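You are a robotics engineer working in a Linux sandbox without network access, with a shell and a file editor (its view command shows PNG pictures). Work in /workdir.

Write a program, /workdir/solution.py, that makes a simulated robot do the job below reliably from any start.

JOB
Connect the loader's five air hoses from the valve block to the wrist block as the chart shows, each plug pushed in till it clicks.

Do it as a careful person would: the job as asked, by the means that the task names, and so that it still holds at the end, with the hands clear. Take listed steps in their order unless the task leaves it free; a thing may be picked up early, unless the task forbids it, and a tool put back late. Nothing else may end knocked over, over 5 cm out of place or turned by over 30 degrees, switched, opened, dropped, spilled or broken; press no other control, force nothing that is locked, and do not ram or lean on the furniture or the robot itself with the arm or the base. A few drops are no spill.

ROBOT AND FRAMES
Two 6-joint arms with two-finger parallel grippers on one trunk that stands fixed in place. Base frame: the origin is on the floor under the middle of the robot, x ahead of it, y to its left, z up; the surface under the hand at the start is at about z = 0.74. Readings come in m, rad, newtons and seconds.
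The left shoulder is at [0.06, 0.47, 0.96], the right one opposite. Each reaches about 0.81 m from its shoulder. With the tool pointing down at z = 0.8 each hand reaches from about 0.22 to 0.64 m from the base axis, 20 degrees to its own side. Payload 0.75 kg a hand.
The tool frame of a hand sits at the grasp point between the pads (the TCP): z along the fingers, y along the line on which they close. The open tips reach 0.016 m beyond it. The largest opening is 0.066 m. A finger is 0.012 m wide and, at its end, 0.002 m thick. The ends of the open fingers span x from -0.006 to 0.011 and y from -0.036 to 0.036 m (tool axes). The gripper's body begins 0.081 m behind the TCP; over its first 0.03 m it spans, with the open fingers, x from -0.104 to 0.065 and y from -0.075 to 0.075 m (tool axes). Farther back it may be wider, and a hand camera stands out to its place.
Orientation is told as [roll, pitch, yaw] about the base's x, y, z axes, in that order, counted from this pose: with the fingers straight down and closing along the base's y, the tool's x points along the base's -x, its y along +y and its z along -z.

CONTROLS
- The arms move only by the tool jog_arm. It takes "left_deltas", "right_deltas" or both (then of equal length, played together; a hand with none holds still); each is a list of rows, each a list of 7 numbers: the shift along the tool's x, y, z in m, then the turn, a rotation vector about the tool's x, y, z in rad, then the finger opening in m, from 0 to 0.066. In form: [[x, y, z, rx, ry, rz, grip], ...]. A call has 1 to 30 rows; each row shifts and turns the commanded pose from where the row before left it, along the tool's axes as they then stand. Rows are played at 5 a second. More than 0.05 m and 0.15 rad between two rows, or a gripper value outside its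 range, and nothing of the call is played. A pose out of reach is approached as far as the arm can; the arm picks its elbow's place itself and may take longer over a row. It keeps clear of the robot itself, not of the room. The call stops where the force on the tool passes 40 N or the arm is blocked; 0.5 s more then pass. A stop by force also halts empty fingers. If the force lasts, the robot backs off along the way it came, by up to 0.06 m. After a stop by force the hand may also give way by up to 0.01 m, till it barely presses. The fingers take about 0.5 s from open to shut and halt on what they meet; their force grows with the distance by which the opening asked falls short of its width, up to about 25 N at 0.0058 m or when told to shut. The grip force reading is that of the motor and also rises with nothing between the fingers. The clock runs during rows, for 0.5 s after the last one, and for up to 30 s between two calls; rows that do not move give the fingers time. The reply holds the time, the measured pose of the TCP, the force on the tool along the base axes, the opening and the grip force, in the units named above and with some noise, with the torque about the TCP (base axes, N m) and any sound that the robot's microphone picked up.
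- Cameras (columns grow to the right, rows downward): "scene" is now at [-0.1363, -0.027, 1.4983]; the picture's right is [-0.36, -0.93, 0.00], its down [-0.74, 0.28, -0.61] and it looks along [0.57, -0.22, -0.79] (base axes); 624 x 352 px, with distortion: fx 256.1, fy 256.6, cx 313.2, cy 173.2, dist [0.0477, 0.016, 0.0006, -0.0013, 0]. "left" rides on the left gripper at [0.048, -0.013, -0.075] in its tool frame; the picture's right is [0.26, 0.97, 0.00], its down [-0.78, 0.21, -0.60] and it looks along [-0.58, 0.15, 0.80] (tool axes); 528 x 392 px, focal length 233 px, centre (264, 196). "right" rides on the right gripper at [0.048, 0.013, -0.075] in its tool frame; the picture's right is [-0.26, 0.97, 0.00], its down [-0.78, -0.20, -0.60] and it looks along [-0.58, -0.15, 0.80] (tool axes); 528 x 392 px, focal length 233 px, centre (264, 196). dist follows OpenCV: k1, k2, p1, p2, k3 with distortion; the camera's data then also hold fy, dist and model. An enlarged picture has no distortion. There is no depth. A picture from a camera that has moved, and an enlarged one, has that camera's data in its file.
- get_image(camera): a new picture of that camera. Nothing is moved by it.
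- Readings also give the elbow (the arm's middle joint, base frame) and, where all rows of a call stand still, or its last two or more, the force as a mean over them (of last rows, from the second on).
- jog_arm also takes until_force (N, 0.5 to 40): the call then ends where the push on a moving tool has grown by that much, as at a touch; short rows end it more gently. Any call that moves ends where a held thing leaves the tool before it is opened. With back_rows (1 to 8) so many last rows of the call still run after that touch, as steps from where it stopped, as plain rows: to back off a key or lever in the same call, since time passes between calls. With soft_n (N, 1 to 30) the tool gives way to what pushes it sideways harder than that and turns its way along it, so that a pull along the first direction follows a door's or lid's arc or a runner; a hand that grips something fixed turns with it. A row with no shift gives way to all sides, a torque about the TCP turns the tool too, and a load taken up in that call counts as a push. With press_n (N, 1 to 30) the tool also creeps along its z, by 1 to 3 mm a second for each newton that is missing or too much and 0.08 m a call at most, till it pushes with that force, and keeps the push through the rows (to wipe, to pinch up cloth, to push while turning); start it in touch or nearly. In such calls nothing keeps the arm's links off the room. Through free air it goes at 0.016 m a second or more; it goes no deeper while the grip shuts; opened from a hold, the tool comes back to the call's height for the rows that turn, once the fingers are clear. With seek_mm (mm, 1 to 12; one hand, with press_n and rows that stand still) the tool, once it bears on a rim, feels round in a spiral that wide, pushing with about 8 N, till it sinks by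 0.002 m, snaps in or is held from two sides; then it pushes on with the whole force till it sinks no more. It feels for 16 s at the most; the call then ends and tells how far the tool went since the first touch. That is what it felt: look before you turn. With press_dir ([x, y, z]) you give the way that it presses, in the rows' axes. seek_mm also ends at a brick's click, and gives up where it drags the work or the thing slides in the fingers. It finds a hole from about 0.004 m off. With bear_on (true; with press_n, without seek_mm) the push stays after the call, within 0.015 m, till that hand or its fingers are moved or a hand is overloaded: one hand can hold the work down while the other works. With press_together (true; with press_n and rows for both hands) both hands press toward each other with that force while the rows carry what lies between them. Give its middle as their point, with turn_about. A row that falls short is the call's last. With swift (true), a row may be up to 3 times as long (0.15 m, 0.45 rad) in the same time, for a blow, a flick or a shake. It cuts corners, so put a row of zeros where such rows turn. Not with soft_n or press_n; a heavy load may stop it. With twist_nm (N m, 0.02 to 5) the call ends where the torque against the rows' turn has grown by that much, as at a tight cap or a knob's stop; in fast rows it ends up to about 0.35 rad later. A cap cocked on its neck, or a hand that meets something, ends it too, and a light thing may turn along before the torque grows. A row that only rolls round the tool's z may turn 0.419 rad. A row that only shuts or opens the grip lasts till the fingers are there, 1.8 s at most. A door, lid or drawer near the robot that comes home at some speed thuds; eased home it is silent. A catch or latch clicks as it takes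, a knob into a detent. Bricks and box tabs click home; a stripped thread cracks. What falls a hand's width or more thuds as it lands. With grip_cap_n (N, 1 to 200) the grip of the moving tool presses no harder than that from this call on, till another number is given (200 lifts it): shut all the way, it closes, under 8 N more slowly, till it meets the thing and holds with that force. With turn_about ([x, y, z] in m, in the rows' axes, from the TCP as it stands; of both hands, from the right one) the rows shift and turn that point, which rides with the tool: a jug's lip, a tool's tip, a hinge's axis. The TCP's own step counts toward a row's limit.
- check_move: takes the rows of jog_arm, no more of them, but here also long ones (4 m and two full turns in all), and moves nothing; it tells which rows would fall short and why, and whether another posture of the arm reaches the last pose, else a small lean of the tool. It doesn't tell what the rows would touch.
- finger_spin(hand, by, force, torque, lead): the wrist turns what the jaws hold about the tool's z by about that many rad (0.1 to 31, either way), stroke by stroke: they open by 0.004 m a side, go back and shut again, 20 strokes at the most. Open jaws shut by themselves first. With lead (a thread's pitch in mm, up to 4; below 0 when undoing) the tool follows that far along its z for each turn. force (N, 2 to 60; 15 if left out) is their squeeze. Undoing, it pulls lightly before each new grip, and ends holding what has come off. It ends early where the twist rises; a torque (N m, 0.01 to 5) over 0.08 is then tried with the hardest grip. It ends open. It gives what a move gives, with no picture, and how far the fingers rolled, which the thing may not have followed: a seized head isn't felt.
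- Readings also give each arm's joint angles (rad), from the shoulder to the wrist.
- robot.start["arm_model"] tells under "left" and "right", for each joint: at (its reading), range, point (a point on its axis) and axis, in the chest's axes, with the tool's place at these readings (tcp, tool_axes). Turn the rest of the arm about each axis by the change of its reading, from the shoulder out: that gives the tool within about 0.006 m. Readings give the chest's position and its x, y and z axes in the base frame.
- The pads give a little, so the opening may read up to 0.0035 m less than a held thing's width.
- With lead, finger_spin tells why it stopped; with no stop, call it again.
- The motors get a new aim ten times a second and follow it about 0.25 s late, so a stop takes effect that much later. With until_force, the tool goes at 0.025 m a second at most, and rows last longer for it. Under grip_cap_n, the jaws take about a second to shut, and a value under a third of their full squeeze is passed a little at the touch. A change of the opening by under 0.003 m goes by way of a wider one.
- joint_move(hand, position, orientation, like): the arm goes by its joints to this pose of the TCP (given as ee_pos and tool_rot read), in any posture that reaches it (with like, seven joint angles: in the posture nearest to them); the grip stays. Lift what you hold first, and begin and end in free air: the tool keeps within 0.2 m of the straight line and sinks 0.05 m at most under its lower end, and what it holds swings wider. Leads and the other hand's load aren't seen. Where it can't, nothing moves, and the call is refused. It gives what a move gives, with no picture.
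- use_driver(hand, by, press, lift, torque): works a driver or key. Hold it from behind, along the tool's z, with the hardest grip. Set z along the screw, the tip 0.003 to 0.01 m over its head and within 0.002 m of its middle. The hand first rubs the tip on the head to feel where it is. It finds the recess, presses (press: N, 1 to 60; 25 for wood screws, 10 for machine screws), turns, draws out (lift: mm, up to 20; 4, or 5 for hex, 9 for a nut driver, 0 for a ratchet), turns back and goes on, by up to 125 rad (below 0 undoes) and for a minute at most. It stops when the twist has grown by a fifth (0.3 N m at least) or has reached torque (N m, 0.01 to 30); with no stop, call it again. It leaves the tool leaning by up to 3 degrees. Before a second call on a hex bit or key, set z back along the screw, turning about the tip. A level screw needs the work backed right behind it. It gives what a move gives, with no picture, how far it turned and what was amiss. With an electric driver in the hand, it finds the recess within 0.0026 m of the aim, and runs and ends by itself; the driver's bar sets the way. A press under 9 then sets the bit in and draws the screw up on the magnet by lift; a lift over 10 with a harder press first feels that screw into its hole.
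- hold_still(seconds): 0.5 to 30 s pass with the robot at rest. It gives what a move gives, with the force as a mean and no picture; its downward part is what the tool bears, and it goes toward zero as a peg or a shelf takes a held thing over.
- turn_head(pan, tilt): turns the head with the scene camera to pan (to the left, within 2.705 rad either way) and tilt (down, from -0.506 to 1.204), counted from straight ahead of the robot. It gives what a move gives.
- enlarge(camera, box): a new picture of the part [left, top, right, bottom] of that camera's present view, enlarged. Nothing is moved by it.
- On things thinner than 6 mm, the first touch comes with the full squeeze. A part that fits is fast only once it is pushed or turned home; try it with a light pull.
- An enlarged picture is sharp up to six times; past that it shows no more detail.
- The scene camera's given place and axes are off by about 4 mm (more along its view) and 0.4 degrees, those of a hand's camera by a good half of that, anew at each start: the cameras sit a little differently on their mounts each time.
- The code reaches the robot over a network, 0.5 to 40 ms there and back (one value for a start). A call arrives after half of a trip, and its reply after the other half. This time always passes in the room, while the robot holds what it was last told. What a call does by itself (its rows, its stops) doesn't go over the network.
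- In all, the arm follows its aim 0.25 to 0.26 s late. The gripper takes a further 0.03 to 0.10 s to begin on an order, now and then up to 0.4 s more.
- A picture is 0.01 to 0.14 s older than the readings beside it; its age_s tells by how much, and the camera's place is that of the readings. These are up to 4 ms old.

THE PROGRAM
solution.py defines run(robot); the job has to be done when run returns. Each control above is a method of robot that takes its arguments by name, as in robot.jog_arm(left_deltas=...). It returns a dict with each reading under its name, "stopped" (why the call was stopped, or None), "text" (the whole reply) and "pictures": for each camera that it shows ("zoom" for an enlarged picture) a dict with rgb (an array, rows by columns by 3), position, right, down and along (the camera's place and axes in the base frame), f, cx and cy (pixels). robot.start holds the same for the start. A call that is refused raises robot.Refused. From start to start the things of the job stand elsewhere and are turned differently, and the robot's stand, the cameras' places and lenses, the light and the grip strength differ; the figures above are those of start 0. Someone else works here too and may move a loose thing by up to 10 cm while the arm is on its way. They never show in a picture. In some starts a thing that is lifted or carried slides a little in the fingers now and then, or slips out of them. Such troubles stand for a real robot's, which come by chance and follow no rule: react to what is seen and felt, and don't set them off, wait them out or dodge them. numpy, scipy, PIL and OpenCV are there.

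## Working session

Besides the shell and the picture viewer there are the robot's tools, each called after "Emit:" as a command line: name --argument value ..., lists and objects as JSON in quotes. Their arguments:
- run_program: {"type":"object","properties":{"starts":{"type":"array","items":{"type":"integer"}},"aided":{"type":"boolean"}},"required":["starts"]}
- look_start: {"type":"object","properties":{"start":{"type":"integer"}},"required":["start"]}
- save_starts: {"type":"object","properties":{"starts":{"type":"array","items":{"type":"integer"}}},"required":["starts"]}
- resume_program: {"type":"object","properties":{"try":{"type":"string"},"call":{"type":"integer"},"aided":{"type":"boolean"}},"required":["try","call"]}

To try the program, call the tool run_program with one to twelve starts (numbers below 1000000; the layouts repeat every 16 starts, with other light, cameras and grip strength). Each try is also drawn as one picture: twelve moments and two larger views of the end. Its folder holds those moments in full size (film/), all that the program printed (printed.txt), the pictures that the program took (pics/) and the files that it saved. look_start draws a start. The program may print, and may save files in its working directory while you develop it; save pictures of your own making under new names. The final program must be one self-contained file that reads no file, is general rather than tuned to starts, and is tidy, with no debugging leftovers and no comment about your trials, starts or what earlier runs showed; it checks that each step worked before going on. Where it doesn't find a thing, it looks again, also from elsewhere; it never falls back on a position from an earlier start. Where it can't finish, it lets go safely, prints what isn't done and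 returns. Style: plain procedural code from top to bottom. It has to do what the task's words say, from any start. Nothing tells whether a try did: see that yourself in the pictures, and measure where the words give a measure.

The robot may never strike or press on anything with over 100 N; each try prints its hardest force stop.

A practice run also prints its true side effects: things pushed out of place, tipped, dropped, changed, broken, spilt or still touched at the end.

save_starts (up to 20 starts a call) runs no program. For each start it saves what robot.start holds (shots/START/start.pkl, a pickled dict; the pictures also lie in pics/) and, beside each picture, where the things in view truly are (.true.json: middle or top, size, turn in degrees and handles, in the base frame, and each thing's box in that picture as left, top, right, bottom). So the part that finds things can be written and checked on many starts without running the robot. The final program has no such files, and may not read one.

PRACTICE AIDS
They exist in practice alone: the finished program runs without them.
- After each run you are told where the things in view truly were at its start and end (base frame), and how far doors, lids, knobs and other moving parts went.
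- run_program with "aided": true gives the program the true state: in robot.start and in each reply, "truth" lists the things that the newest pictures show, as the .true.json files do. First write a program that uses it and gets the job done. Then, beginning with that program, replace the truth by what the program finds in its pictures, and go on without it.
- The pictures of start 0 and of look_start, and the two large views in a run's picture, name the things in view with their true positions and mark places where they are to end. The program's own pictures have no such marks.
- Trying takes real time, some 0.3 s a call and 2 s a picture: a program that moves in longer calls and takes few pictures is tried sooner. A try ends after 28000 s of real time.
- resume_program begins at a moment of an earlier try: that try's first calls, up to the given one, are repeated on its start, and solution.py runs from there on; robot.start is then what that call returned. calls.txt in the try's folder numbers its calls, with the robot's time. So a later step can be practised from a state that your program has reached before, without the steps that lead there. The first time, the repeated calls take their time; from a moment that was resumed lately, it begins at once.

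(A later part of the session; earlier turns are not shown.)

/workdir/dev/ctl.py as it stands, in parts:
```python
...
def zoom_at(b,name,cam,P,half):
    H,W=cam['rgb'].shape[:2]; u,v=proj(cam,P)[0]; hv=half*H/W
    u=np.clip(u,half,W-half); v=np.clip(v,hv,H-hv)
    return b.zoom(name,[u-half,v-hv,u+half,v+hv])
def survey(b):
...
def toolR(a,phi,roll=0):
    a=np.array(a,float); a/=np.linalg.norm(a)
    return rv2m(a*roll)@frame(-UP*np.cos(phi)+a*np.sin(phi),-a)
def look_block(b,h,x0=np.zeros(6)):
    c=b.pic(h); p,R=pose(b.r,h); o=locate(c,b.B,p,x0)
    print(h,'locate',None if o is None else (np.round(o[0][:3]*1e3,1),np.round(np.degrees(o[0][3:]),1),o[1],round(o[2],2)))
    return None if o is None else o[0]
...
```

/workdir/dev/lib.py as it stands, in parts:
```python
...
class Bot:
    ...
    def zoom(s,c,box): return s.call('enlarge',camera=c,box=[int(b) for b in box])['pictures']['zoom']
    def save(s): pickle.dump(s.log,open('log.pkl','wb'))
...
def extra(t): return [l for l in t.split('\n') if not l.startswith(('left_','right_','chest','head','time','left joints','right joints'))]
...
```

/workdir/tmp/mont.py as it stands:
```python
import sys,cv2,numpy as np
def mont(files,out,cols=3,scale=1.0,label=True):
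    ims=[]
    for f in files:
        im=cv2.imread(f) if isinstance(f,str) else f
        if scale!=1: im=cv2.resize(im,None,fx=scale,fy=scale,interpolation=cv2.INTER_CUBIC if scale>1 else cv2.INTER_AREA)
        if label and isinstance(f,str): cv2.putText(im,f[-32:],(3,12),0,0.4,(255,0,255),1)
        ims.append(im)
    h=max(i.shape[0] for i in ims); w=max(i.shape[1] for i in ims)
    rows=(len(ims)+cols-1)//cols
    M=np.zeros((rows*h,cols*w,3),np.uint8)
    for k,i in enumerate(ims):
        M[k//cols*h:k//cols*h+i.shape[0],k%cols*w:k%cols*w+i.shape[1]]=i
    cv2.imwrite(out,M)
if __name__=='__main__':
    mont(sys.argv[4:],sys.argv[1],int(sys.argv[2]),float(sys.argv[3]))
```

Emit:
resume_program --try "015_start0" --call 27 --aided true

```text
start 0: the program ran to its end; ended at 70 s after 49 calls; force stops 0; side effects: ah yellow hose a is still touched; picture: runs/017_start0/film.png
truly, at the start (base frame, m): green air hose middle [0.325, -0.167, 0.744]; green hose plug middle [0.371, 0.058, 0.748], turned 50.0 degrees; green hose plug middle [0.315, -0.397, 0.748], turned 116.0 degrees; blue air hose middle [0.239, -0.004, 0.744]; blue hose plug middle [0.282, -0.231, 0.748], turned 21.0 degrees; white air hose middle [0.28, -0.101, 0.75]; white hose plug middle [0.307, 0.124, 0.748], turned 165.0 degrees; white hose plug middle [0.323, -0.323, 0.748], turned 21.0 degrees; red air hose middle [0.421, -0.021, 0.745]; red hose plug middle [0.478, 0.203, 0.748], turned 27.0 degrees; red hose plug middle [0.361, -0.243, 0.748], turned 106.0 degrees; yellow air hose middle [0.435, -0.074, 0.743]; yellow hose plug middle [0.403, 0.154, 0.748], turned 53.0 degrees; yellow hose plug middle [0.443, -0.3, 0.748], turned 36.0 degrees; new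 cartridge middle [0.385, -0.5, 0.77], turned 90.0 degrees
truly, at the end (base frame, m): green air hose middle [0.325, -0.167, 0.744]; green hose plug middle [0.371, 0.058, 0.748], turned 50.0 degrees; green hose plug middle [0.315, -0.397, 0.748], turned 116.0 degrees; blue air hose middle [0.239, -0.004, 0.744]; blue hose plug middle [0.282, -0.231, 0.748], turned 21.0 degrees; white air hose middle [0.28, -0.101, 0.75]; white hose plug middle [0.307, 0.124, 0.748], turned 165.0 degrees; white hose plug middle [0.323, -0.323, 0.748], turned 21.0 degrees; red air hose middle [0.413, -0.018, 0.745]; red hose plug middle [0.478, 0.203, 0.748], turned 26.0 degrees; red hose plug middle [0.361, -0.243, 0.748], turned -49.0 degrees; yellow air hose middle [0.417, -0.075, 0.753]; yellow hose plug middle [0.504, 0.08, 0.785], turned -93.0 degrees; yellow hose plug middle [0.449, -0.293, 0.748], turned -178.0 degrees; hose chart middle [0.738, -0.055, 0.873], turned -85.0 degrees
309] centre [0.458  0.0782 0.7811] [([0.459, 0.077, 0.783], -30.0, 91)]
  glide -0.022 [-1.3 -0.4 -2.2] [ -2. -14.  -3.] [-5.2, 6.1, 1.3] []
  glide -0.016 [-0.7 -0.9 -0.8] [-3. -4. -1.] [-6.2, 5.7, 2.0] []
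  glide -0.011 [ 1.7 -0.2  0.8] [ 5.  4. -1.] [-5.7, 6.1, 1.8] []
near score 0.61 [-0.0034  0.0033  0.0146] [-0.8897 -0.0006  0.4565] tip-port [-9.8 -0.4  1.6] axis [ 0.9999 -0.0062  0.0156] centre [0.4799 0.0798 0.7862] [([0.481, 0.079, 0.787], -162.0, 89)]
  glide -0.008 [-1.1 -1.3 -0.1] [-2. -6. -1.] [-5.2, 6.6, 1.6] []
  glide -0.005 [0.7 0.7 0.1] [-2. -6.  1.] [-6.6, 6.5, 1.4] []
  glide -0.003 [ 0.4  1.3 -0.1] [-3.  5.  1.] [-6.4, 6.4, 1.5] []
  glide -0.001 [ 0.2  1.  -0. ] [ 6.  1. -1.] [-5.2, 6.4, 2.3] []
  glide 0.001 [-1.  -0.7  0.2] [0. 1. 2.] [-4.9, 4.4, 1.8] []
  glide 0.003 [ 0.1  0.5 -0.1] [-3.  5.  4.] [-5.4, 6.5, 1.6] []
in score 0.62 [-0.0039  0.0036  0.0152] [-0.9022  0.0148  0.431 ] tip-port [3.8 1.3 0. ] axis [0.9996 0.0165 0.0234] centre [0.4935 0.081  0.7845] [([0.493, 0.08, 0.785], -113.0, 89)]
  push 1 [ 4.6  0.5 -0.2] [-1.  5.  5.] [-8.5, 8.1, 3.2] 0.0161 [] []
       [([0.495, 0.08, 0.785], -114.0, 89)]
  push 3 [ 5.4  0.6 -0.3] [0. 1. 2.] [-7.7, 4.3, 1.9] 0.0161 [] []
       [([0.496, 0.08, 0.785], -111.0, 89)]
  push 5 [ 7.6  1.  -0.4] [ 2. -2. -2.] [-8.8, 4.9, 1.7] 0.0161 [] []
       [([0.498, 0.08, 0.785], -104.0, 90)]
  push 7 [ 9.2  0.8 -0.3] [ 7. -1.  0.] [-15.4, 9.1, 2.2] 0.0161 [] []
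       [([0.499, 0.08, 0.785], -106.0, 90)]
  push 9 [10.   1.  -0.4] [ 9. -1.  1.] [-17.1, 7.7, 3.1] 0.0161 [] []
       [([0.5, 0.08, 0.785], -109.0, 90)]
  push 11 [14.1  1.1 -0.2] [ 1.  0. -2.] [-17.1, 8.0, 2.4] 0.0161 ['heard: snap'] []
       [([0.504, 0.08, 0.785], -107.0, 90)]
  push 13 [15.   1.2 -0.5] [6. 8. 0.] [-27.1, 13.8, 5.7] 0.0161 [] []
       [([0.504, 0.08, 0.785], -81.0, 90)]
  push 15 [16.2  1.2 -0.9] [10.  6. -0.] [-27.4, 13.5, 3.3] 0.0161 [] []
       [([0.504, 0.08, 0.785], -82.0, 90)]
  push 17 [18.4  1.3 -1.1] [7. 4. 2.] [-28.2, 12.8, 4.6] 0.0161 [] []
       [([0.504, 0.08, 0.785], -85.0, 90)]
  push 19 [22.2  1.8 -0.6] [ 6. -1.  2.] [-28.5, 9.8, 1.5] 0.0161 [] []
       [([0.504, 0.08, 0.785], -90.0, 90)]
  push 21 [25.7  1.7 -0.3] [ 6. -0.  3.] [-33.6, 13.3, 4.3] 0.0163 [] []
       [([0.504, 0.08, 0.785], -94.0, 90)]
end score 0.35 [-0.0031  0.0033  0.0142] [-0.8806 -0.0056  0.4738] tip-port [25.3  1.8 -0.6] axis [ 0.9998 -0.0049 -0.0189] centre [0.515  0.082  0.7849] [([0.504, 0.08, 0.785], -93.0, 90)]
[]
```

```bash
cd /workdir && cat > tmp/an10.py <<'EOF'
import sys,json,glob; sys.path.insert(0,'dev')
from ctl import *
log=pickle.load(open('runs/017_start0/log.pkl','rb'))
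for l in log:
    if 'snap' in l[2].get('text',''): print({k:v for k,v in l[2].items() if k not in('pictures','truth','text')}); print(l[2]['text'])
for s in range(16):
    T={}
    for f in glob.glob(f'shots/{s}/pics/*.true.json'):
        for t in json.load(open(f))['things']:
            if t['name'].endswith('air hose'): T[t['name'].split()[0]]=t
    out=[]
    for c,t in sorted(T.items(),key=lambda kv:-kv[1]['centre'][0]):
        e=sorted([t['corners'][0],t['corners'][2]],key=lambda p:-p[1]); out.append('%s (%.0f,%.0f)(%.0f,%.0f)%s'%(c[0],e[0][0]*1e3,e[0][1]*1e3,e[1][0]*1e3,e[1][1]*1e3,'^' if t['top_z']>0.7505 else ''))
    print(s,' '.join(out))
EOF
python3 tmp/an10.py
```

```text
{'stopped': None, 'time': 63.5, 'left_ee_pos': [0.4898, 0.0787, 0.796], 'left_tool_rot': [-0.057, -0.45, 0.044], 'left_force': [-17.1, 8.0, 2.4], 'left_ft_torque': [0.16, 0.08, 0.11], 'left_opening': 0.0161, 'left_grip_force': 24.9, 'left_joint angles': [0.841, 0.794, 0.0, 1.307, -0.456, 0.752, 1.162], 'left_elbow': [0.2298, 0.2785, 1.1293], 'right_ee_pos': [0.4401, -0.0591, 0.8413], 'right_tool_rot': [0.003, -0.501, 1.229], 'right_force': [-2.1, -1.7, 2.0], 'right_ft_torque': [-0.04, 0.04, -0.05], 'right_opening': 0.066, 'right_grip_force': 0.0, 'right_joint angles': [0.744, 0.599, 0.0, 1.525, 0.408, 0.607, -0.775], 'right_elbow': [0.2238, -0.322, 1.1749], "left joints allow a turn about the tool's z of": [4.189, -1.745], 'chest position': [-0.0002, 0.0, 0.96], 'chest axes': [[1.0, 0.0, 0.0003], [0.0, 1.0, 0.0], [-0.0003, 0.0, 1.0]], 'head pan, tilt': [-0.082, 0.85], 'heard': 'snap'}
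time: 63.5
left_ee_pos: [0.4898, 0.0787, 0.796]
left_tool_rot: [-0.057, -0.45, 0.044]
left_force: [-17.1, 8.0, 2.4]
left_ft_torque: [0.16, 0.08, 0.11]
left_opening: 0.0161
left_grip_force: 24.9
left_joint angles: [0.841, 0.794, 0.0, 1.307, -0.456, 0.752, 1.162]
left_elbow: [0.2298, 0.2785, 1.1293]
right_ee_pos: [0.4401, -0.0591, 0.8413]
right_tool_rot: [0.003, -0.501, 1.229]
right_force: [-2.1, -1.7, 2.0]
right_ft_torque: [-0.04, 0.04, -0.05]
right_opening: 0.066
right_grip_force: 0.0
right_joint angles: [0.744, 0.599, 0.0, 1.525, 0.408, 0.607, -0.775]
right_elbow: [0.2238, -0.322, 1.1749]
left joints allow a turn about the tool's z of: [4.189, -1.745]
chest position: [-0.0002, 0.0, 0.96]
chest axes: [[1.0, 0.0, 0.0003], [0.0, 1.0, 0.0], [-0.0003, 0.0, 1.0]]
head pan, tilt: [-0.082, 0.85]
heard: snap
0 y (403,133)(447,-280) r (473,183)(366,-223) g (364,38)(313,-376) w (301,104)(316,-303)^ b (200,202)(278,-210)
1 y (456,175)(476,-245) r (433,37)(406,-381) w (331,168)(336,-252) b (292,204)(294,-216) g (211,148)(228,-272)
2 y (449,-36)(458,-456) r (364,29)(372,-391) w (330,50)(330,-370) b (284,45)(286,-375) g (239,31)(210,-388)
3 y (424,80)(489,-334) r (360,192)(436,-220) w (307,152)(307,-265) g (296,62)(350,-353) b (237,195)(269,-224)
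4 y (468,111)(437,-308) r (359,120)(346,-300) g (270,23)(390,-379) w (285,194)(314,-222) b (226,193)(268,-225)
5 y (453,244)(448,-176) w (339,114)(430,-294) r (388,122)(364,-293) b (282,241)(271,-179) g (229,121)(297,-294)
6 r (479,29)(485,-391) y (405,208)(402,-212) w (308,110)(295,-310) b (275,199)(235,-214) g (231,152)(214,-267)
7 r (477,15)(463,-405) y (421,79)(420,-341) w (317,34)(322,-386) b (274,105)(289,-315) g (214,80)(246,-339)
8 y (476,93)(438,-325) r (374,48)(375,-372) w (322,22)(328,-398) b (280,80)(196,-331) g (216,-4)(230,-419)
9 y (479,147)(461,-273) w (448,84)(426,-335) r (360,186)(366,-234) g (268,56)(336,-358) b (246,190)(264,-229)
10 r (475,40)(421,-376) y (457,129)(367,-282) w (324,132)(295,-286) g (234,51)(354,-350) b (275,130)(242,-288)
11 y (451,86)(412,-332) r (370,143)(367,-277) w (331,167)(324,-253) b (274,85)(287,-335) g (240,175)(245,-245)
12 y (446,152)(400,-262) g (450,63)(337,-339)^ r (361,262)(315,-153) w (318,200)(323,-220) b (223,196)(264,-222)
13 r (450,54)(421,-365) y (313,171)(385,-243) w (306,107)(328,-313) b (253,163)(269,-257)
14 y (469,153)(467,-267) r (455,50)(438,-370) w (330,150)(330,-270) b (288,126)(285,-294) g (251,151)(238,-269)
15 r (468,89)(456,-330) y (412,113)(418,-307) w (313,161)(332,-258) b (275,118)(274,-302) g (230,145)(216,-275)
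```

```bash
cd /workdir && cat > solution.py <<'EOF'
import sys; sys.path.insert(0,'/workdir/dev')
from ctl import *
def run(robot):
    b=Bot(robot); B=survey(b)
    try:
        T={}
        for P,half in(([0.38,0.12,0.75],78),([0.38,-0.30,0.75],78),([0.73,-0.05,0.87],70)):
            zoom_at(b,'scene',b.scene,P,half)
        for l in b.log:
            for t in l[2].get('truth',[]):
                if t['name'].endswith('air hose'): T[t['name'].split()[0]]=t
        for h,sg,blk in(('left',1,B[0]),('right',-1,B[1])):
            y=blk['centre'][1]
            for p,R in(([0.45,y,0.87],toolR([1,0,0],0.45)),([0.45,y+0.03*sg,0.87],toolR([1,0,0],0.45,-0.5*sg)),([0.46,y,0.90],toolR([1,sg,0],0.4)),([0.47,y+0.03*sg,0.92],toolR([0,sg,0],0.3,-0.4*sg)),([0.45,y+0.05*sg,0.90],toolR([1,-0.8*sg,0],0.4))):
                b.go(h,p,R,g=0.066,step=0.04); look_block(b,h); print(extra(b.r['text']))
            b.go(h,[0.27,y+0.03*sg,0.98],toolR([1,0,0],-0.1),step=0.04); b.pic(h); print(extra(b.r['text']))
            for c,t in sorted(T.items(),key=lambda kv:kv[1]['centre'][0]):
                e=sorted([np.array(t['corners'][0]),np.array(t['corners'][2])],key=lambda p:-sg*p[1]); a=e[0]-e[1]; a[2]=0; a/=np.linalg.norm(a); C=e[0]+0.019*a
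                R=toolR(a,0.44,0.3*sg if C[0]<0.24 else -0.3*sg if C[0]>0.45 else 0); P=C+[0,0,0.06]-0.016*R[:,2]
                b.go(h,P,R,g=0.034,step=0.04); print(c,extra(b.r['text'])); b.zoom(h,[132,10,396,206])
            b.go(h,[0.30,0.42 if h=='left' else -0.45,1.02],R0,step=0.04)
    finally: b.save()
EOF
```

```text
(no output)
```

Emit:
run_program --starts '[0,4,5,9,12,14]' --aided true

```text
start 0: the program ran to its end; ended at 70 s after 56 calls; force stops 0; side effects: none; picture: runs/018_start0/film.png
truly, at the start (base frame, m): green air hose middle [0.325, -0.167, 0.744]; green hose plug middle [0.371, 0.058, 0.748], turned 50.0 degrees; green hose plug middle [0.315, -0.397, 0.748], turned 116.0 degrees; blue air hose middle [0.239, -0.004, 0.744]; blue hose plug middle [0.282, -0.231, 0.748], turned 21.0 degrees; white air hose middle [0.28, -0.101, 0.75]; white hose plug middle [0.307, 0.124, 0.748], turned 165.0 degrees; white hose plug middle [0.323, -0.323, 0.748], turned 21.0 degrees; red air hose middle [0.421, -0.021, 0.745]; red hose plug middle [0.478, 0.203, 0.748], turned 27.0 degrees; red hose plug middle [0.361, -0.243, 0.748], turned 106.0 degrees; yellow air hose middle [0.435, -0.074, 0.743]; yellow hose plug middle [0.403, 0.154, 0.748], turned 53.0 degrees; yellow hose plug middle [0.443, -0.3, 0.748], turned 36.0 degrees; new cartridge middle [0.385, -0.5, 0.77], turned 90.0 degrees
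truly, at the end (base frame, m): green air hose middle [0.325, -0.167, 0.744]; green hose plug middle [0.371, 0.058, 0.748], turned 50.0 degrees; green hose plug middle [0.315, -0.397, 0.748], turned 116.0 degrees; blue air hose middle [0.239, -0.004, 0.744]; blue hose plug middle [0.196, 0.223, 0.748], turned 101.0 degrees; blue hose plug middle [0.282, -0.231, 0.748], turned 21.0 degrees; white air hose middle [0.28, -0.101, 0.75]; white hose plug middle [0.307, 0.124, 0.748], turned 165.0 degrees; white hose plug middle [0.323, -0.323, 0.748], turned 21.0 degrees; red air hose middle [0.421, -0.021, 0.745]; red hose plug middle [0.478, 0.203, 0.748], turned 27.0 degrees; red hose plug middle [0.361, -0.243, 0.748], turned 106.0 degrees; yellow air hose middle [0.435, -0.074, 0.743]; yellow hose plug middle [0.403, 0.154, 0.748], turned 53.0 degrees; yellow hose plug middle [0.443, -0.3, 0.748], turned 36.0 degrees; new cartridge middle [0.385, -0.5, 0.77], turned 90.0 degrees
left locate (array([ 3.7, -0.5,  0.5]), array([ 3.4, -1. , -1.2]), 27, 0.09)
[]
left locate (array([-2.1, -4. , -4.5]), array([ 3.1, -0.2, -2.8]), 37, 0.14)
[]
left locate (array([ 5.9, -0.4,  2.9]), array([ 3.3, -0.9, -0.4]), 26, 0.12)
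[]
left locate (array([7.1, 2.3, 4.2]), array([ 3.1, -1.3, -1.1]), 8, 0.14)
[]
left locate (array([-1.7,  1.3, -3.4]), array([ 3.3, -0.4, -2.1]), 34, 0.18)
[]
[]
blue ["left hand out of reach, approached as far as the arm can: row 14 (row 14: the arm would meet the robot's body; short by 0.008 m and 0.07 rad)"]
white []
green []
red []
yellow []
right locate (array([-1.6,  3.3,  3.9]), array([ 0.1, -1.3,  1.4]), 26, 0.12)
[]
right locate (array([-1.4, -1.7,  2.6]), array([-1.2, -1.7,  0.5]), 35, 0.18)
[]
right locate (array([0.9, 0.2, 3.8]), array([ 0.1, -1.4,  1.3]), 28, 0.1)
[]
right locate (array([-2. , -0.7,  3.6]), array([-0.4, -1.6,  1. ]), 11, 0.22)
[]
right locate (array([-2.3,  2.5,  2.9]), array([-0.6, -1.7,  0.6]), 35, 0.19)
[]
[]
blue []
white []
green []
red []
yellow []

start 4: the program ran to its end; ended at 69 s after 56 calls; force stops 0; side effects: none; picture: runs/018_start4/film.png
truly, at the start (base frame, m): green air hose middle [0.331, -0.178, 0.743]; green hose plug middle [0.265, 0.043, 0.748], turned 52.0 degrees; green hose plug middle [0.394, -0.399, 0.748], turned 29.0 degrees; blue air hose middle [0.247, -0.016, 0.744]; blue hose plug middle [0.224, 0.214, 0.748], turned 94.0 degrees; blue hose plug middle [0.27, -0.246, 0.748], turned 102.0 degrees; white air hose middle [0.31, -0.014, 0.744]; white hose plug middle [0.284, 0.215, 0.748], turned 59.0 degrees; white hose plug middle [0.31, -0.243, 0.748], turned -100.0 degrees; red air hose middle [0.358, -0.09, 0.744]; red hose plug middle [0.359, 0.141, 0.748], turned 68.0 degrees; red hose plug middle [0.344, -0.32, 0.748], turned -98.0 degrees; yellow air hose middle [0.453, -0.099, 0.743]; yellow hose plug middle [0.47, 0.132, 0.748], turned 51.0 degrees; yellow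 hose plug middle [0.436, -0.329, 0.748], turned 136.0 degrees
truly, at the end (base frame, m): green air hose middle [0.331, -0.178, 0.743]; green hose plug middle [0.265, 0.043, 0.748], turned 52.0 degrees; green hose plug middle [0.394, -0.399, 0.748], turned 29.0 degrees; blue air hose middle [0.247, -0.016, 0.744]; blue hose plug middle [0.224, 0.214, 0.748], turned 94.0 degrees; blue hose plug middle [0.27, -0.246, 0.748], turned 102.0 degrees; white air hose middle [0.31, -0.014, 0.744]; white hose plug middle [0.284, 0.215, 0.748], turned 59.0 degrees; white hose plug middle [0.31, -0.243, 0.748], turned -100.0 degrees; red air hose middle [0.358, -0.09, 0.744]; red hose plug middle [0.359, 0.141, 0.748], turned 68.0 degrees; red hose plug middle [0.344, -0.32, 0.748], turned -98.0 degrees; yellow air hose middle [0.453, -0.099, 0.743]; yellow hose plug middle [0.47, 0.132, 0.748], turned 51.0 degrees; yellow hose plug middle [0.436, -0.329, 0.748], turned 136.0 degrees; new cartridge middle [0.385, -0.5, 0.77], turned 90.0 degrees
left locate (array([-5.1, -8.8,  4.3]), array([-0.5, -2.6, -1.6]), 29, 0.08)
[]
left locate (array([-6.4, -8.2,  3.8]), array([ 0.6, -2.6, -2. ]), 35, 0.14)
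[]
left locate (array([  1.5, -10.9,   4. ]), array([-0.3, -3.9, -1. ]), 29, 0.09)
[]
left locate (array([  3.9, -11.9,   5. ]), array([ 0.1, -3.8, -1.2]), 14, 0.21)
[]
left locate (array([-3.8, -4.1,  2.2]), array([ 0.5, -2.9, -0.9]), 34, 0.14)
[]
[]
blue []
white []
green []
red []
yellow []
right locate (array([-3.1, -3.8,  1.6]), array([ 3. , -0.1, -2.9]), 27, 0.08)
[]
right locate (array([ 2.1, -8.9,  2.2]), array([ 1.1, -0.5, -2.9]), 34, 0.1)
[]
right locate (array([-1.3, -1.1, -0.3]), array([ 2.8, -0.9, -2.2]), 29, 0.07)
[]
right locate (array([-0.1, -1.5, -0.4]), array([ 2.6, -0.5, -2.1]), 14, 0.21)
[]
right locate (array([ 0.7, -6.2,  3.1]), array([ 2.2, -0.5, -3.4]), 31, 0.13)
[]
[]
blue []
white []
green []
red []
yellow []

start 5: the program ran to its end; ended at 67 s after 56 calls; force stops 0; side effects: none; picture: runs/018_start5/film.png
truly, at the start (base frame, m): green air hose middle [0.263, -0.087, 0.744]; green hose plug middle [0.226, 0.141, 0.748], turned 96.0 degrees; green hose plug middle [0.301, -0.315, 0.748], turned 98.0 degrees; blue air hose middle [0.278, 0.031, 0.744]; blue hose plug middle [0.282, 0.262, 0.748], turned 73.0 degrees; blue hose plug middle [0.27, -0.2, 0.748], turned -94.0 degrees; white air hose middle [0.394, -0.088, 0.746]; white hose plug middle [0.333, 0.135, 0.748], turned 15.0 degrees; white hose plug middle [0.431, -0.315, 0.748], turned -175.0 degrees; red air hose middle [0.367, -0.086, 0.743]; red hose plug middle [0.39, 0.143, 0.748], turned 28.0 degrees; red hose plug middle [0.369, -0.314, 0.748], turned -178.0 degrees; yellow air hose middle [0.451, 0.034, 0.743]; yellow hose plug middle [0.453, 0.265, 0.748], turned 51.0 degrees; yellow hose plug middle [0.448, -0.197, 0.748], turned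 141.0 degrees; new cartridge middle [0.385, -0.45, 0.77], turned 90.0 degrees
truly, at the end (base frame, m): green air hose middle [0.263, -0.087, 0.744]; green hose plug middle [0.226, 0.141, 0.748], turned 96.0 degrees; green hose plug middle [0.301, -0.315, 0.748], turned 98.0 degrees; blue air hose middle [0.278, 0.031, 0.744]; blue hose plug middle [0.282, 0.262, 0.748], turned 73.0 degrees; blue hose plug middle [0.27, -0.2, 0.748], turned -94.0 degrees; white air hose middle [0.394, -0.088, 0.746]; white hose plug middle [0.333, 0.135, 0.748], turned 15.0 degrees; white hose plug middle [0.431, -0.315, 0.748], turned -175.0 degrees; red air hose middle [0.367, -0.086, 0.743]; red hose plug middle [0.39, 0.143, 0.748], turned 28.0 degrees; red hose plug middle [0.369, -0.314, 0.748], turned -178.0 degrees; yellow air hose middle [0.451, 0.034, 0.743]; yellow hose plug middle [0.453, 0.265, 0.748], turned 51.0 degrees; yellow hose plug middle [0.448, -0.197, 0.748], turned 141.0 degrees; clamp nut middle [0.415, -0.59, 0.87], turned -90.0 degrees
left locate (array([-2.6,  5.2,  0.5]), array([-0.6, -0.3,  0.5]), 23, 0.09)
[]
left locate (array([-1. ,  6.9, -0.1]), array([-0.4, -0.5,  0.5]), 29, 0.19)
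[]
left locate (array([-3. ,  4. , -0.5]), array([-0.4, -0.6,  0.4]), 26, 0.11)
[]
left locate (array([-1.8,  3.1, -2.4]), array([-0.2, -0.4,  0.6]), 11, 0.26)
[]
left locate (array([-1.1,  6.5,  1.3]), array([-0.5, -0.6,  0.7]), 29, 0.21)
[]
[]
green []
blue []
red []
white []
yellow []
right locate (array([-5.1, 11.7,  1.5]), array([ 2.3, -1.5,  0.2]), 27, 0.14)
[]
right locate (array([-1.4,  4.6,  3. ]), array([ 0.6, -2.4, -1.7]), 34, 0.17)
[]
right locate (array([-4.6, 10.3, -1.3]), array([ 2.2, -2.4,  0.1]), 30, 0.1)
[]
right locate (array([-6.5, 11.6, -1.5]), array([ 2.3, -2.4,  0.4]), 21, 0.23)
[]
right locate (array([-1.3, 10.2,  2.9]), array([ 1.3, -2.4, -1.3]), 35, 0.15)
[]
[]
green []
blue []
red []
white []
yellow []

start 9: the program ran to its end; ended at 68 s after 56 calls; force stops 0; side effects: none; picture: runs/018_start9/film.png
truly, at the start (base frame, m): green air hose middle [0.302, -0.151, 0.744]; green hose plug middle [0.264, 0.077, 0.748], turned 78.0 degrees; green hose plug middle [0.339, -0.379, 0.748], turned 116.0 degrees; blue air hose middle [0.255, -0.02, 0.744]; blue hose plug middle [0.245, 0.211, 0.748], turned 95.0 degrees; blue hose plug middle [0.265, -0.25, 0.748], turned 97.0 degrees; white air hose middle [0.437, -0.126, 0.744]; white hose plug middle [0.449, 0.105, 0.748], turned 66.0 degrees; white hose plug middle [0.425, -0.356, 0.748], turned 103.0 degrees; red air hose middle [0.363, -0.024, 0.743]; red hose plug middle [0.36, 0.207, 0.748], turned 35.0 degrees; red hose plug middle [0.366, -0.255, 0.748], turned 128.0 degrees; yellow air hose middle [0.47, -0.063, 0.743]; yellow hose plug middle [0.479, 0.168, 0.748], turned 53.0 degrees; yellow hose plug middle [0.46, -0.294, 0.748], turned 138.0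 degrees; new cartridge middle [0.385, -0.5, 0.77], turned 90.0 degrees
truly, at the end (base frame, m): green air hose middle [0.302, -0.151, 0.744]; green hose plug middle [0.264, 0.077, 0.748], turned 78.0 degrees; green hose plug middle [0.339, -0.379, 0.748], turned 116.0 degrees; blue air hose middle [0.255, -0.02, 0.744]; blue hose plug middle [0.245, 0.211, 0.748], turned 95.0 degrees; blue hose plug middle [0.265, -0.25, 0.748], turned 97.0 degrees; white air hose middle [0.437, -0.126, 0.744]; white hose plug middle [0.449, 0.105, 0.748], turned 66.0 degrees; white hose plug middle [0.425, -0.356, 0.748], turned 103.0 degrees; red air hose middle [0.363, -0.024, 0.743]; red hose plug middle [0.36, 0.207, 0.748], turned 35.0 degrees; red hose plug middle [0.366, -0.255, 0.748], turned 128.0 degrees; yellow air hose middle [0.47, -0.063, 0.743]; yellow hose plug middle [0.479, 0.168, 0.748], turned 53.0 degrees; yellow hose plug middle [0.46, -0.294, 0.748], turned 138.0 degrees; new cartridge middle [0.385, -0.5, 0.77], turned 90.0 degrees
left locate (array([-2.5, -1.7, -0.7]), array([ 1.5, -0.5,  0. ]), 27, 0.11)
[]
left locate (array([-4.3, -1.7, -2.1]), array([ 1.4, -0.4, -0.8]), 37, 0.24)
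[]
left locate (array([-0.8, -1.7,  0. ]), array([ 1.3, -0.8,  0.1]), 26, 0.12)
[]
left locate (array([ 0.3, -0.7,  0.7]), array([ 1.4, -0.8,  0.1]), 12, 0.19)
[]
left locate (array([-4.5, -1.1, -1.8]), array([ 1.6, -0.4, -0.3]), 37, 0.18)
[]
[]
blue []
green []
red []
white []
yellow []
right locate (array([-2.3, -3. , -2. ]), array([-1.3,  1.1, -0.7]), 29, 0.15)
[]
right locate (array([-5. ,  4.4, -1.8]), array([0.3, 1.2, 1. ]), 38, 0.26)
[]
right locate (array([-0.9, -3.4, -0.7]), array([-0.9,  1. , -0.5]), 26, 0.1)
[]
right locate (array([ 0.1, -5.5, -0.1]), array([-0.9,  0.6, -0.7]), 11, 0.23)
[]
right locate (array([-7.4, -0.1, -3.3]), array([-0.9,  1.4, -0.1]), 34, 0.2)
[]
[]
blue []
green []
red []
white []
yellow []

start 12: the program ran to its end; ended at 67 s after 56 calls; force stops 0; side effects: none; picture: runs/018_start12/film.png
truly, at the start (base frame, m): green air hose middle [0.387, -0.136, 0.746]; green hose plug middle [0.459, 0.082, 0.748], turned -114.0 degrees; green hose plug middle [0.333, -0.36, 0.748], turned 151.0 degrees; blue air hose middle [0.244, -0.013, 0.744]; blue hose plug middle [0.221, 0.217, 0.748], turned 98.0 degrees; blue hose plug middle [0.266, -0.243, 0.748], turned 100.0 degrees; white air hose middle [0.321, -0.01, 0.744]; white hose plug middle [0.318, 0.221, 0.748], turned 88.0 degrees; white hose plug middle [0.323, -0.241, 0.748], turned 99.0 degrees; red air hose middle [0.352, 0.053, 0.744]; red hose plug middle [0.36, 0.283, 0.748], turned 63.0 degrees; red hose plug middle [0.309, -0.173, 0.748], turned -106.0 degrees; yellow air hose middle [0.423, -0.055, 0.744]; yellow hose plug middle [0.448, 0.173, 0.748], turned 167.0 degrees; yellow hose plug middle [0.396, -0.283, 0.748], turned 147.0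 degrees; new cartridge middle [0.385, -0.45, 0.77], turned 90.0 degrees
truly, at the end (base frame, m): green air hose middle [0.387, -0.136, 0.746]; green hose plug middle [0.459, 0.082, 0.748], turned -114.0 degrees; green hose plug middle [0.333, -0.36, 0.748], turned 151.0 degrees; blue air hose middle [0.244, -0.013, 0.744]; blue hose plug middle [0.221, 0.217, 0.748], turned 98.0 degrees; blue hose plug middle [0.266, -0.243, 0.748], turned 100.0 degrees; white air hose middle [0.321, -0.01, 0.744]; white hose plug middle [0.318, 0.221, 0.748], turned 88.0 degrees; white hose plug middle [0.323, -0.241, 0.748], turned 99.0 degrees; red air hose middle [0.352, 0.053, 0.744]; red hose plug middle [0.36, 0.283, 0.748], turned 63.0 degrees; red hose plug middle [0.309, -0.173, 0.748], turned -106.0 degrees; yellow air hose middle [0.423, -0.055, 0.744]; yellow hose plug middle [0.448, 0.173, 0.748], turned 167.0 degrees; yellow hose plug middle [0.396, -0.283, 0.748], turned 147.0 degrees; clamp nut middle [0.415, -0.59, 0.87], turned -90.0 degrees
left locate (array([-1.1,  5.5, -3. ]), array([-1.3,  2.2,  0.8]), 21, 0.15)
[]
left locate (array([5.2, 6.9, 0.2]), array([-1.7,  0. ,  1. ]), 30, 0.4)
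[]
left locate (array([-4.6,  4.7, -5. ]), array([-2.2,  3. , -0.4]), 26, 0.16)
[]
left locate (array([-6.1,  5.7, -6.9]), array([-2. ,  2.8, -0.4]), 8, 0.19)
[]
left locate (array([0.3, 1.2, 0.5]), array([-1.9,  0.7,  0.8]), 31, 0.29)
[]
[]
blue []
white []
red []
green []
yellow []
right locate (array([-5.6,  5.6,  1.2]), array([ 1.1, -0.5, -1.4]), 28, 0.19)
[]
right locate (array([-4.9,  3.1,  1.7]), array([ 0.4, -0.2, -1.7]), 34, 0.31)
[]
right locate (array([-4.7,  7.7,  0.4]), array([ 0.8, -1.4, -1.4]), 30, 0.19)
[]
right locate (array([-3.1,  8.8, -0.5]), array([ 0.8, -1.3, -1.4]), 16, 0.39)
[]
right locate (array([-5.5,  4.3,  1.8]), array([ 0.4, -0.8, -2. ]), 34, 0.29)
[]
[]
blue []
white []
red []
green []
yellow []

start 14: the program ran to its end; ended at 68 s after 56 calls; force stops 0; side effects: none; picture: runs/018_start14/film.png
truly, at the start (base frame, m): green air hose middle [0.244, -0.059, 0.744]; green hose plug middle [0.252, 0.172, 0.748], turned 67.0 degrees; green hose plug middle [0.237, -0.29, 0.748], turned 104.0 degrees; blue air hose middle [0.286, -0.084, 0.744]; blue hose plug middle [0.288, 0.147, 0.748], turned 92.0 degrees; blue hose plug middle [0.285, -0.315, 0.748], turned 94.0 degrees; white air hose middle [0.33, -0.06, 0.744]; white hose plug middle [0.33, 0.171, 0.748], turned 62.0 degrees; white hose plug middle [0.33, -0.291, 0.748], turned 110.0 degrees; red air hose middle [0.445, -0.16, 0.743]; red hose plug middle [0.457, 0.071, 0.748], turned 39.0 degrees; red hose plug middle [0.437, -0.391, 0.748], turned 94.0 degrees; yellow air hose middle [0.471, -0.057, 0.744]; yellow hose plug middle [0.469, 0.174, 0.748], turned 99.0 degrees; yellow hose plug middle [0.467, -0.288, 0.748], turned 100.0 degrees
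truly, at the end (base frame, m): green air hose middle [0.244, -0.059, 0.744]; green hose plug middle [0.252, 0.172, 0.748], turned 67.0 degrees; green hose plug middle [0.237, -0.29, 0.748], turned 104.0 degrees; blue air hose middle [0.286, -0.084, 0.744]; blue hose plug middle [0.288, 0.147, 0.748], turned 92.0 degrees; blue hose plug middle [0.285, -0.315, 0.748], turned 94.0 degrees; white air hose middle [0.33, -0.06, 0.744]; white hose plug middle [0.33, 0.171, 0.748], turned 62.0 degrees; white hose plug middle [0.33, -0.291, 0.748], turned 110.0 degrees; red air hose middle [0.445, -0.16, 0.743]; red hose plug middle [0.457, 0.071, 0.748], turned 39.0 degrees; red hose plug middle [0.437, -0.391, 0.748], turned 94.0 degrees; yellow air hose middle [0.471, -0.057, 0.744]; yellow hose plug middle [0.469, 0.174, 0.748], turned 99.0 degrees; yellow hose plug middle [0.467, -0.288, 0.748], turned 100.0 degrees; new cartridge middle [0.385, -0.5, 0.77], turned 90.0 degrees
left locate (array([-7.4, -4.3,  4.2]), array([ 2.7, -2.5, -5.8]), 29, 0.14)
[]
left locate (array([-10.7,  -4.1,   0.7]), array([ 3. , -3.8, -5.6]), 34, 0.2)
[]
left locate (array([-7. , -4.5,  4. ]), array([ 2.4, -2.2, -5. ]), 27, 0.22)
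[]
left locate (array([-6.2, -6.7,  2.4]), array([ 3.2, -1.8, -4.9]), 12, 0.31)
[]
left locate (array([-6.9, -2.7,  1.7]), array([ 2.8, -3.5, -5.7]), 33, 0.26)
[]
[]
green []
blue []
white []
red []
yellow []
right locate (array([-5.2,  2.3, -1.2]), array([ 0.7, -0.6, -1.6]), 26, 0.18)
[]
right locate (array([-4.9,  1.7, -2.5]), array([-0.2,  0.4, -1.6]), 33, 0.27)
[]
right locate (array([-5.1,  2.5, -1.7]), array([ 0.5, -1.5, -1.7]), 26, 0.11)
[]
right locate (array([-4.2,  6.6, -4.6]), array([-0.8, -1.8, -2.3]), 10, 0.12)
[]
right locate (array([-4.5,  2.9, -1.6]), array([-0.4, -0.4, -2.4]), 30, 0.28)
[]
[]
green []
blue []
white []
red []
yellow []
```

```bash
cd /workdir && ls runs/018_start0/pics/*.png | xargs -n1 basename | tr '\n' ' '; python3 tmp/mont.py tmp/a.png 3 1 $(for s in 0 4 9 14; do ls runs/018_start$s/pics/*zoom.png | sed -n '4,6p'; done)
```

```text
000_left.png 000_right.png 000_scene.png 005_scene.png 006_zoom.png 007_zoom.png 008_zoom.png 009_zoom.png 010_zoom.png 011_zoom.png 014_left.png 016_left.png 018_left.png 021_left.png 023_left.png 026_left.png 028_zoom.png 030_zoom.png 033_zoom.png 035_zoom.png 037_zoom.png 041_right.png 043_right.png 046_right.png 048_right.png 051_right.png 053_right.png 056_zoom.png 058_zoom.png 060_zoom.png 062_zoom.png 065_zoom.png 
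```

View /workdir/tmp/a.png

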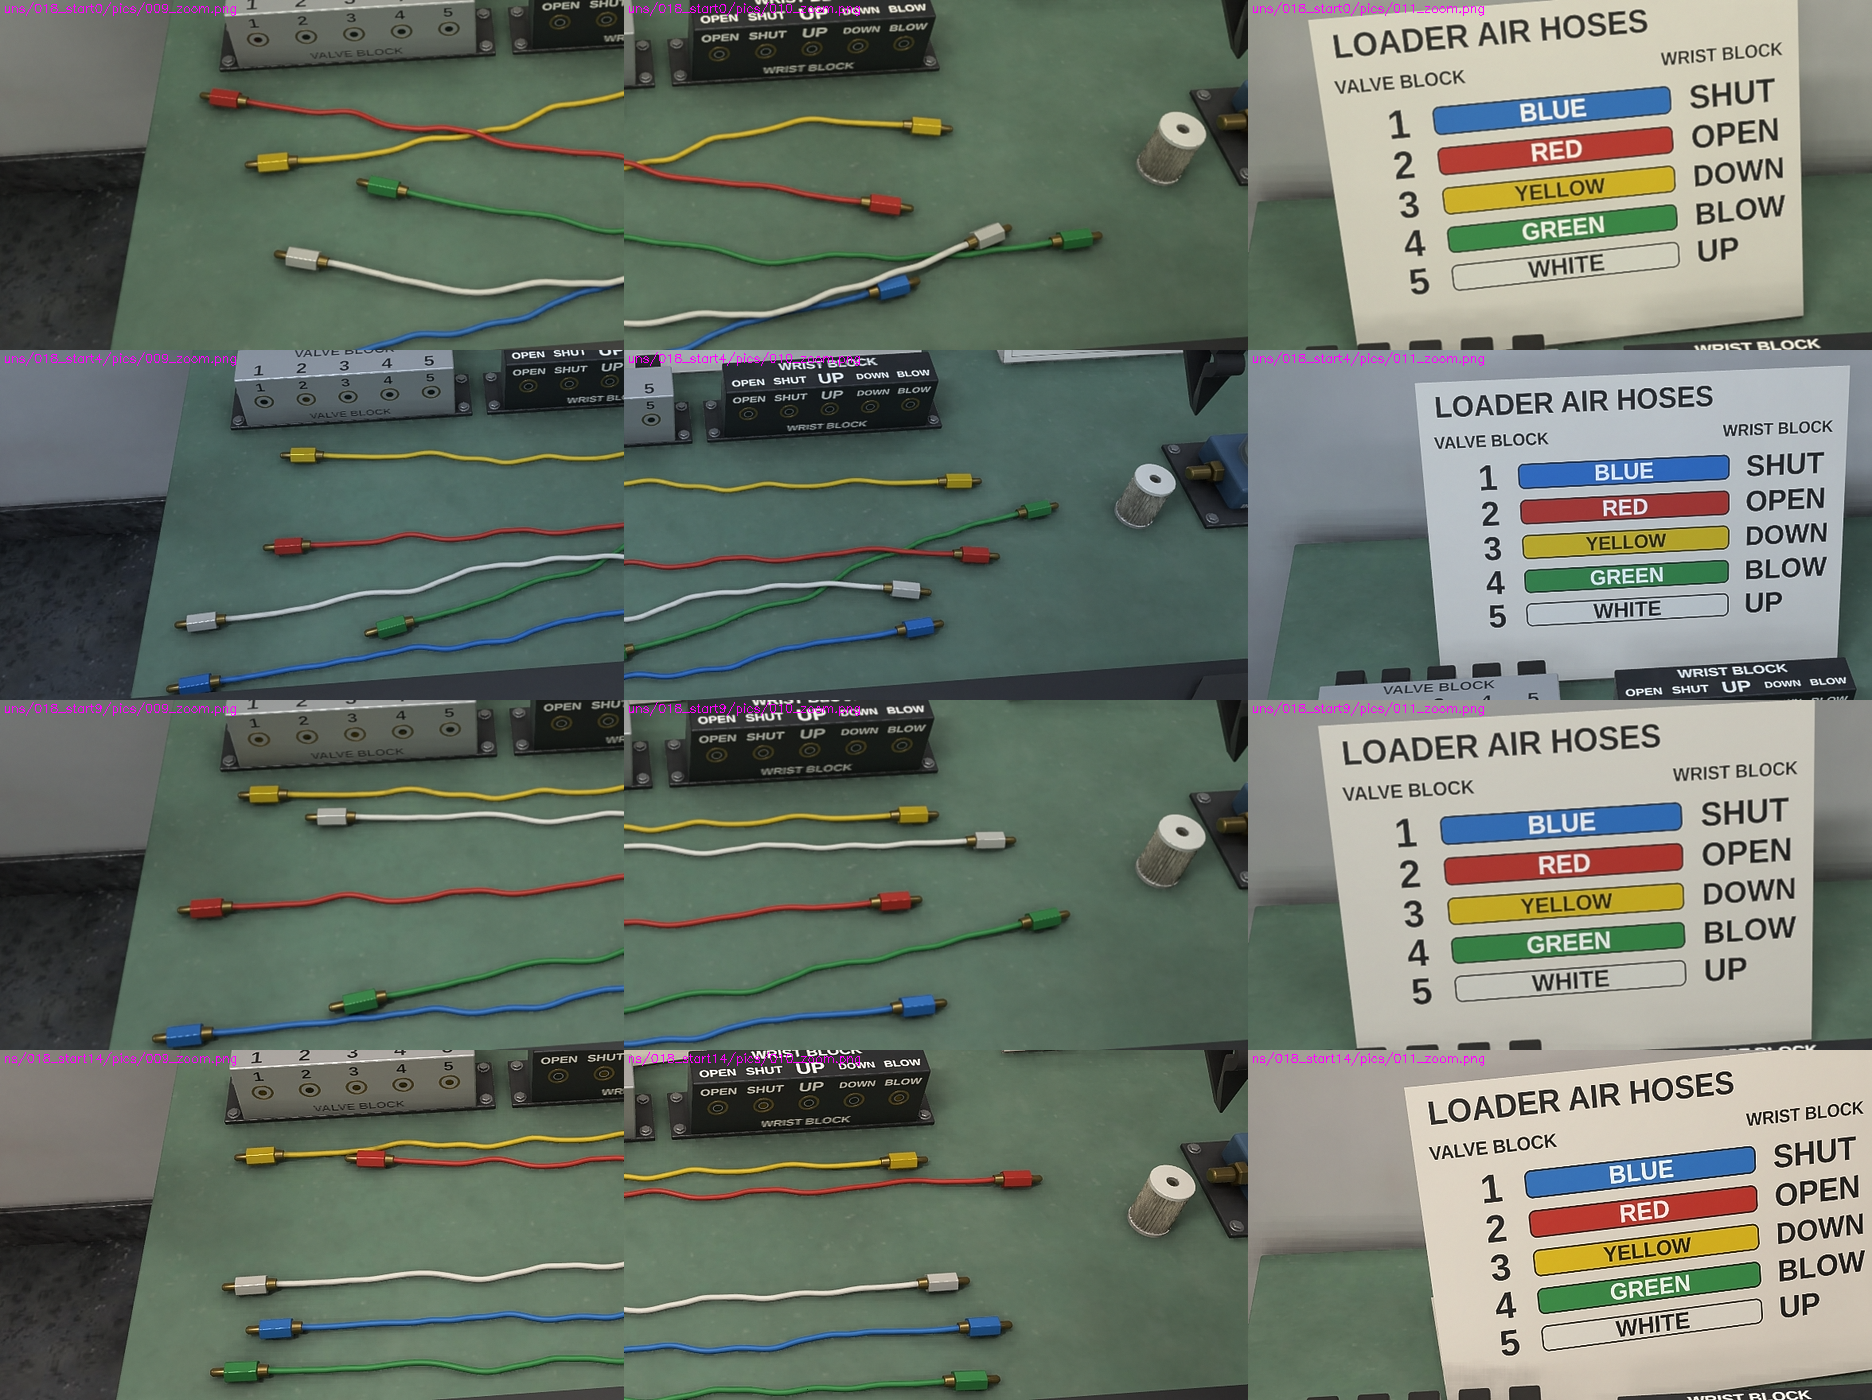

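```bash
cd /workdir && python3 tmp/mont.py tmp/a.png 6 0.6 $(for s in 0 9 14; do ls runs/018_start$s/pics/*left.png | tail -1; ls runs/018_start$s/pics/*zoom.png | sed -n '7,11p'; ls runs/018_start$s/pics/*right.png | tail -1; ls runs/018_start$s/pics/*zoom.png | sed -n '12,16p'; done)
```

```text
(no output)
```

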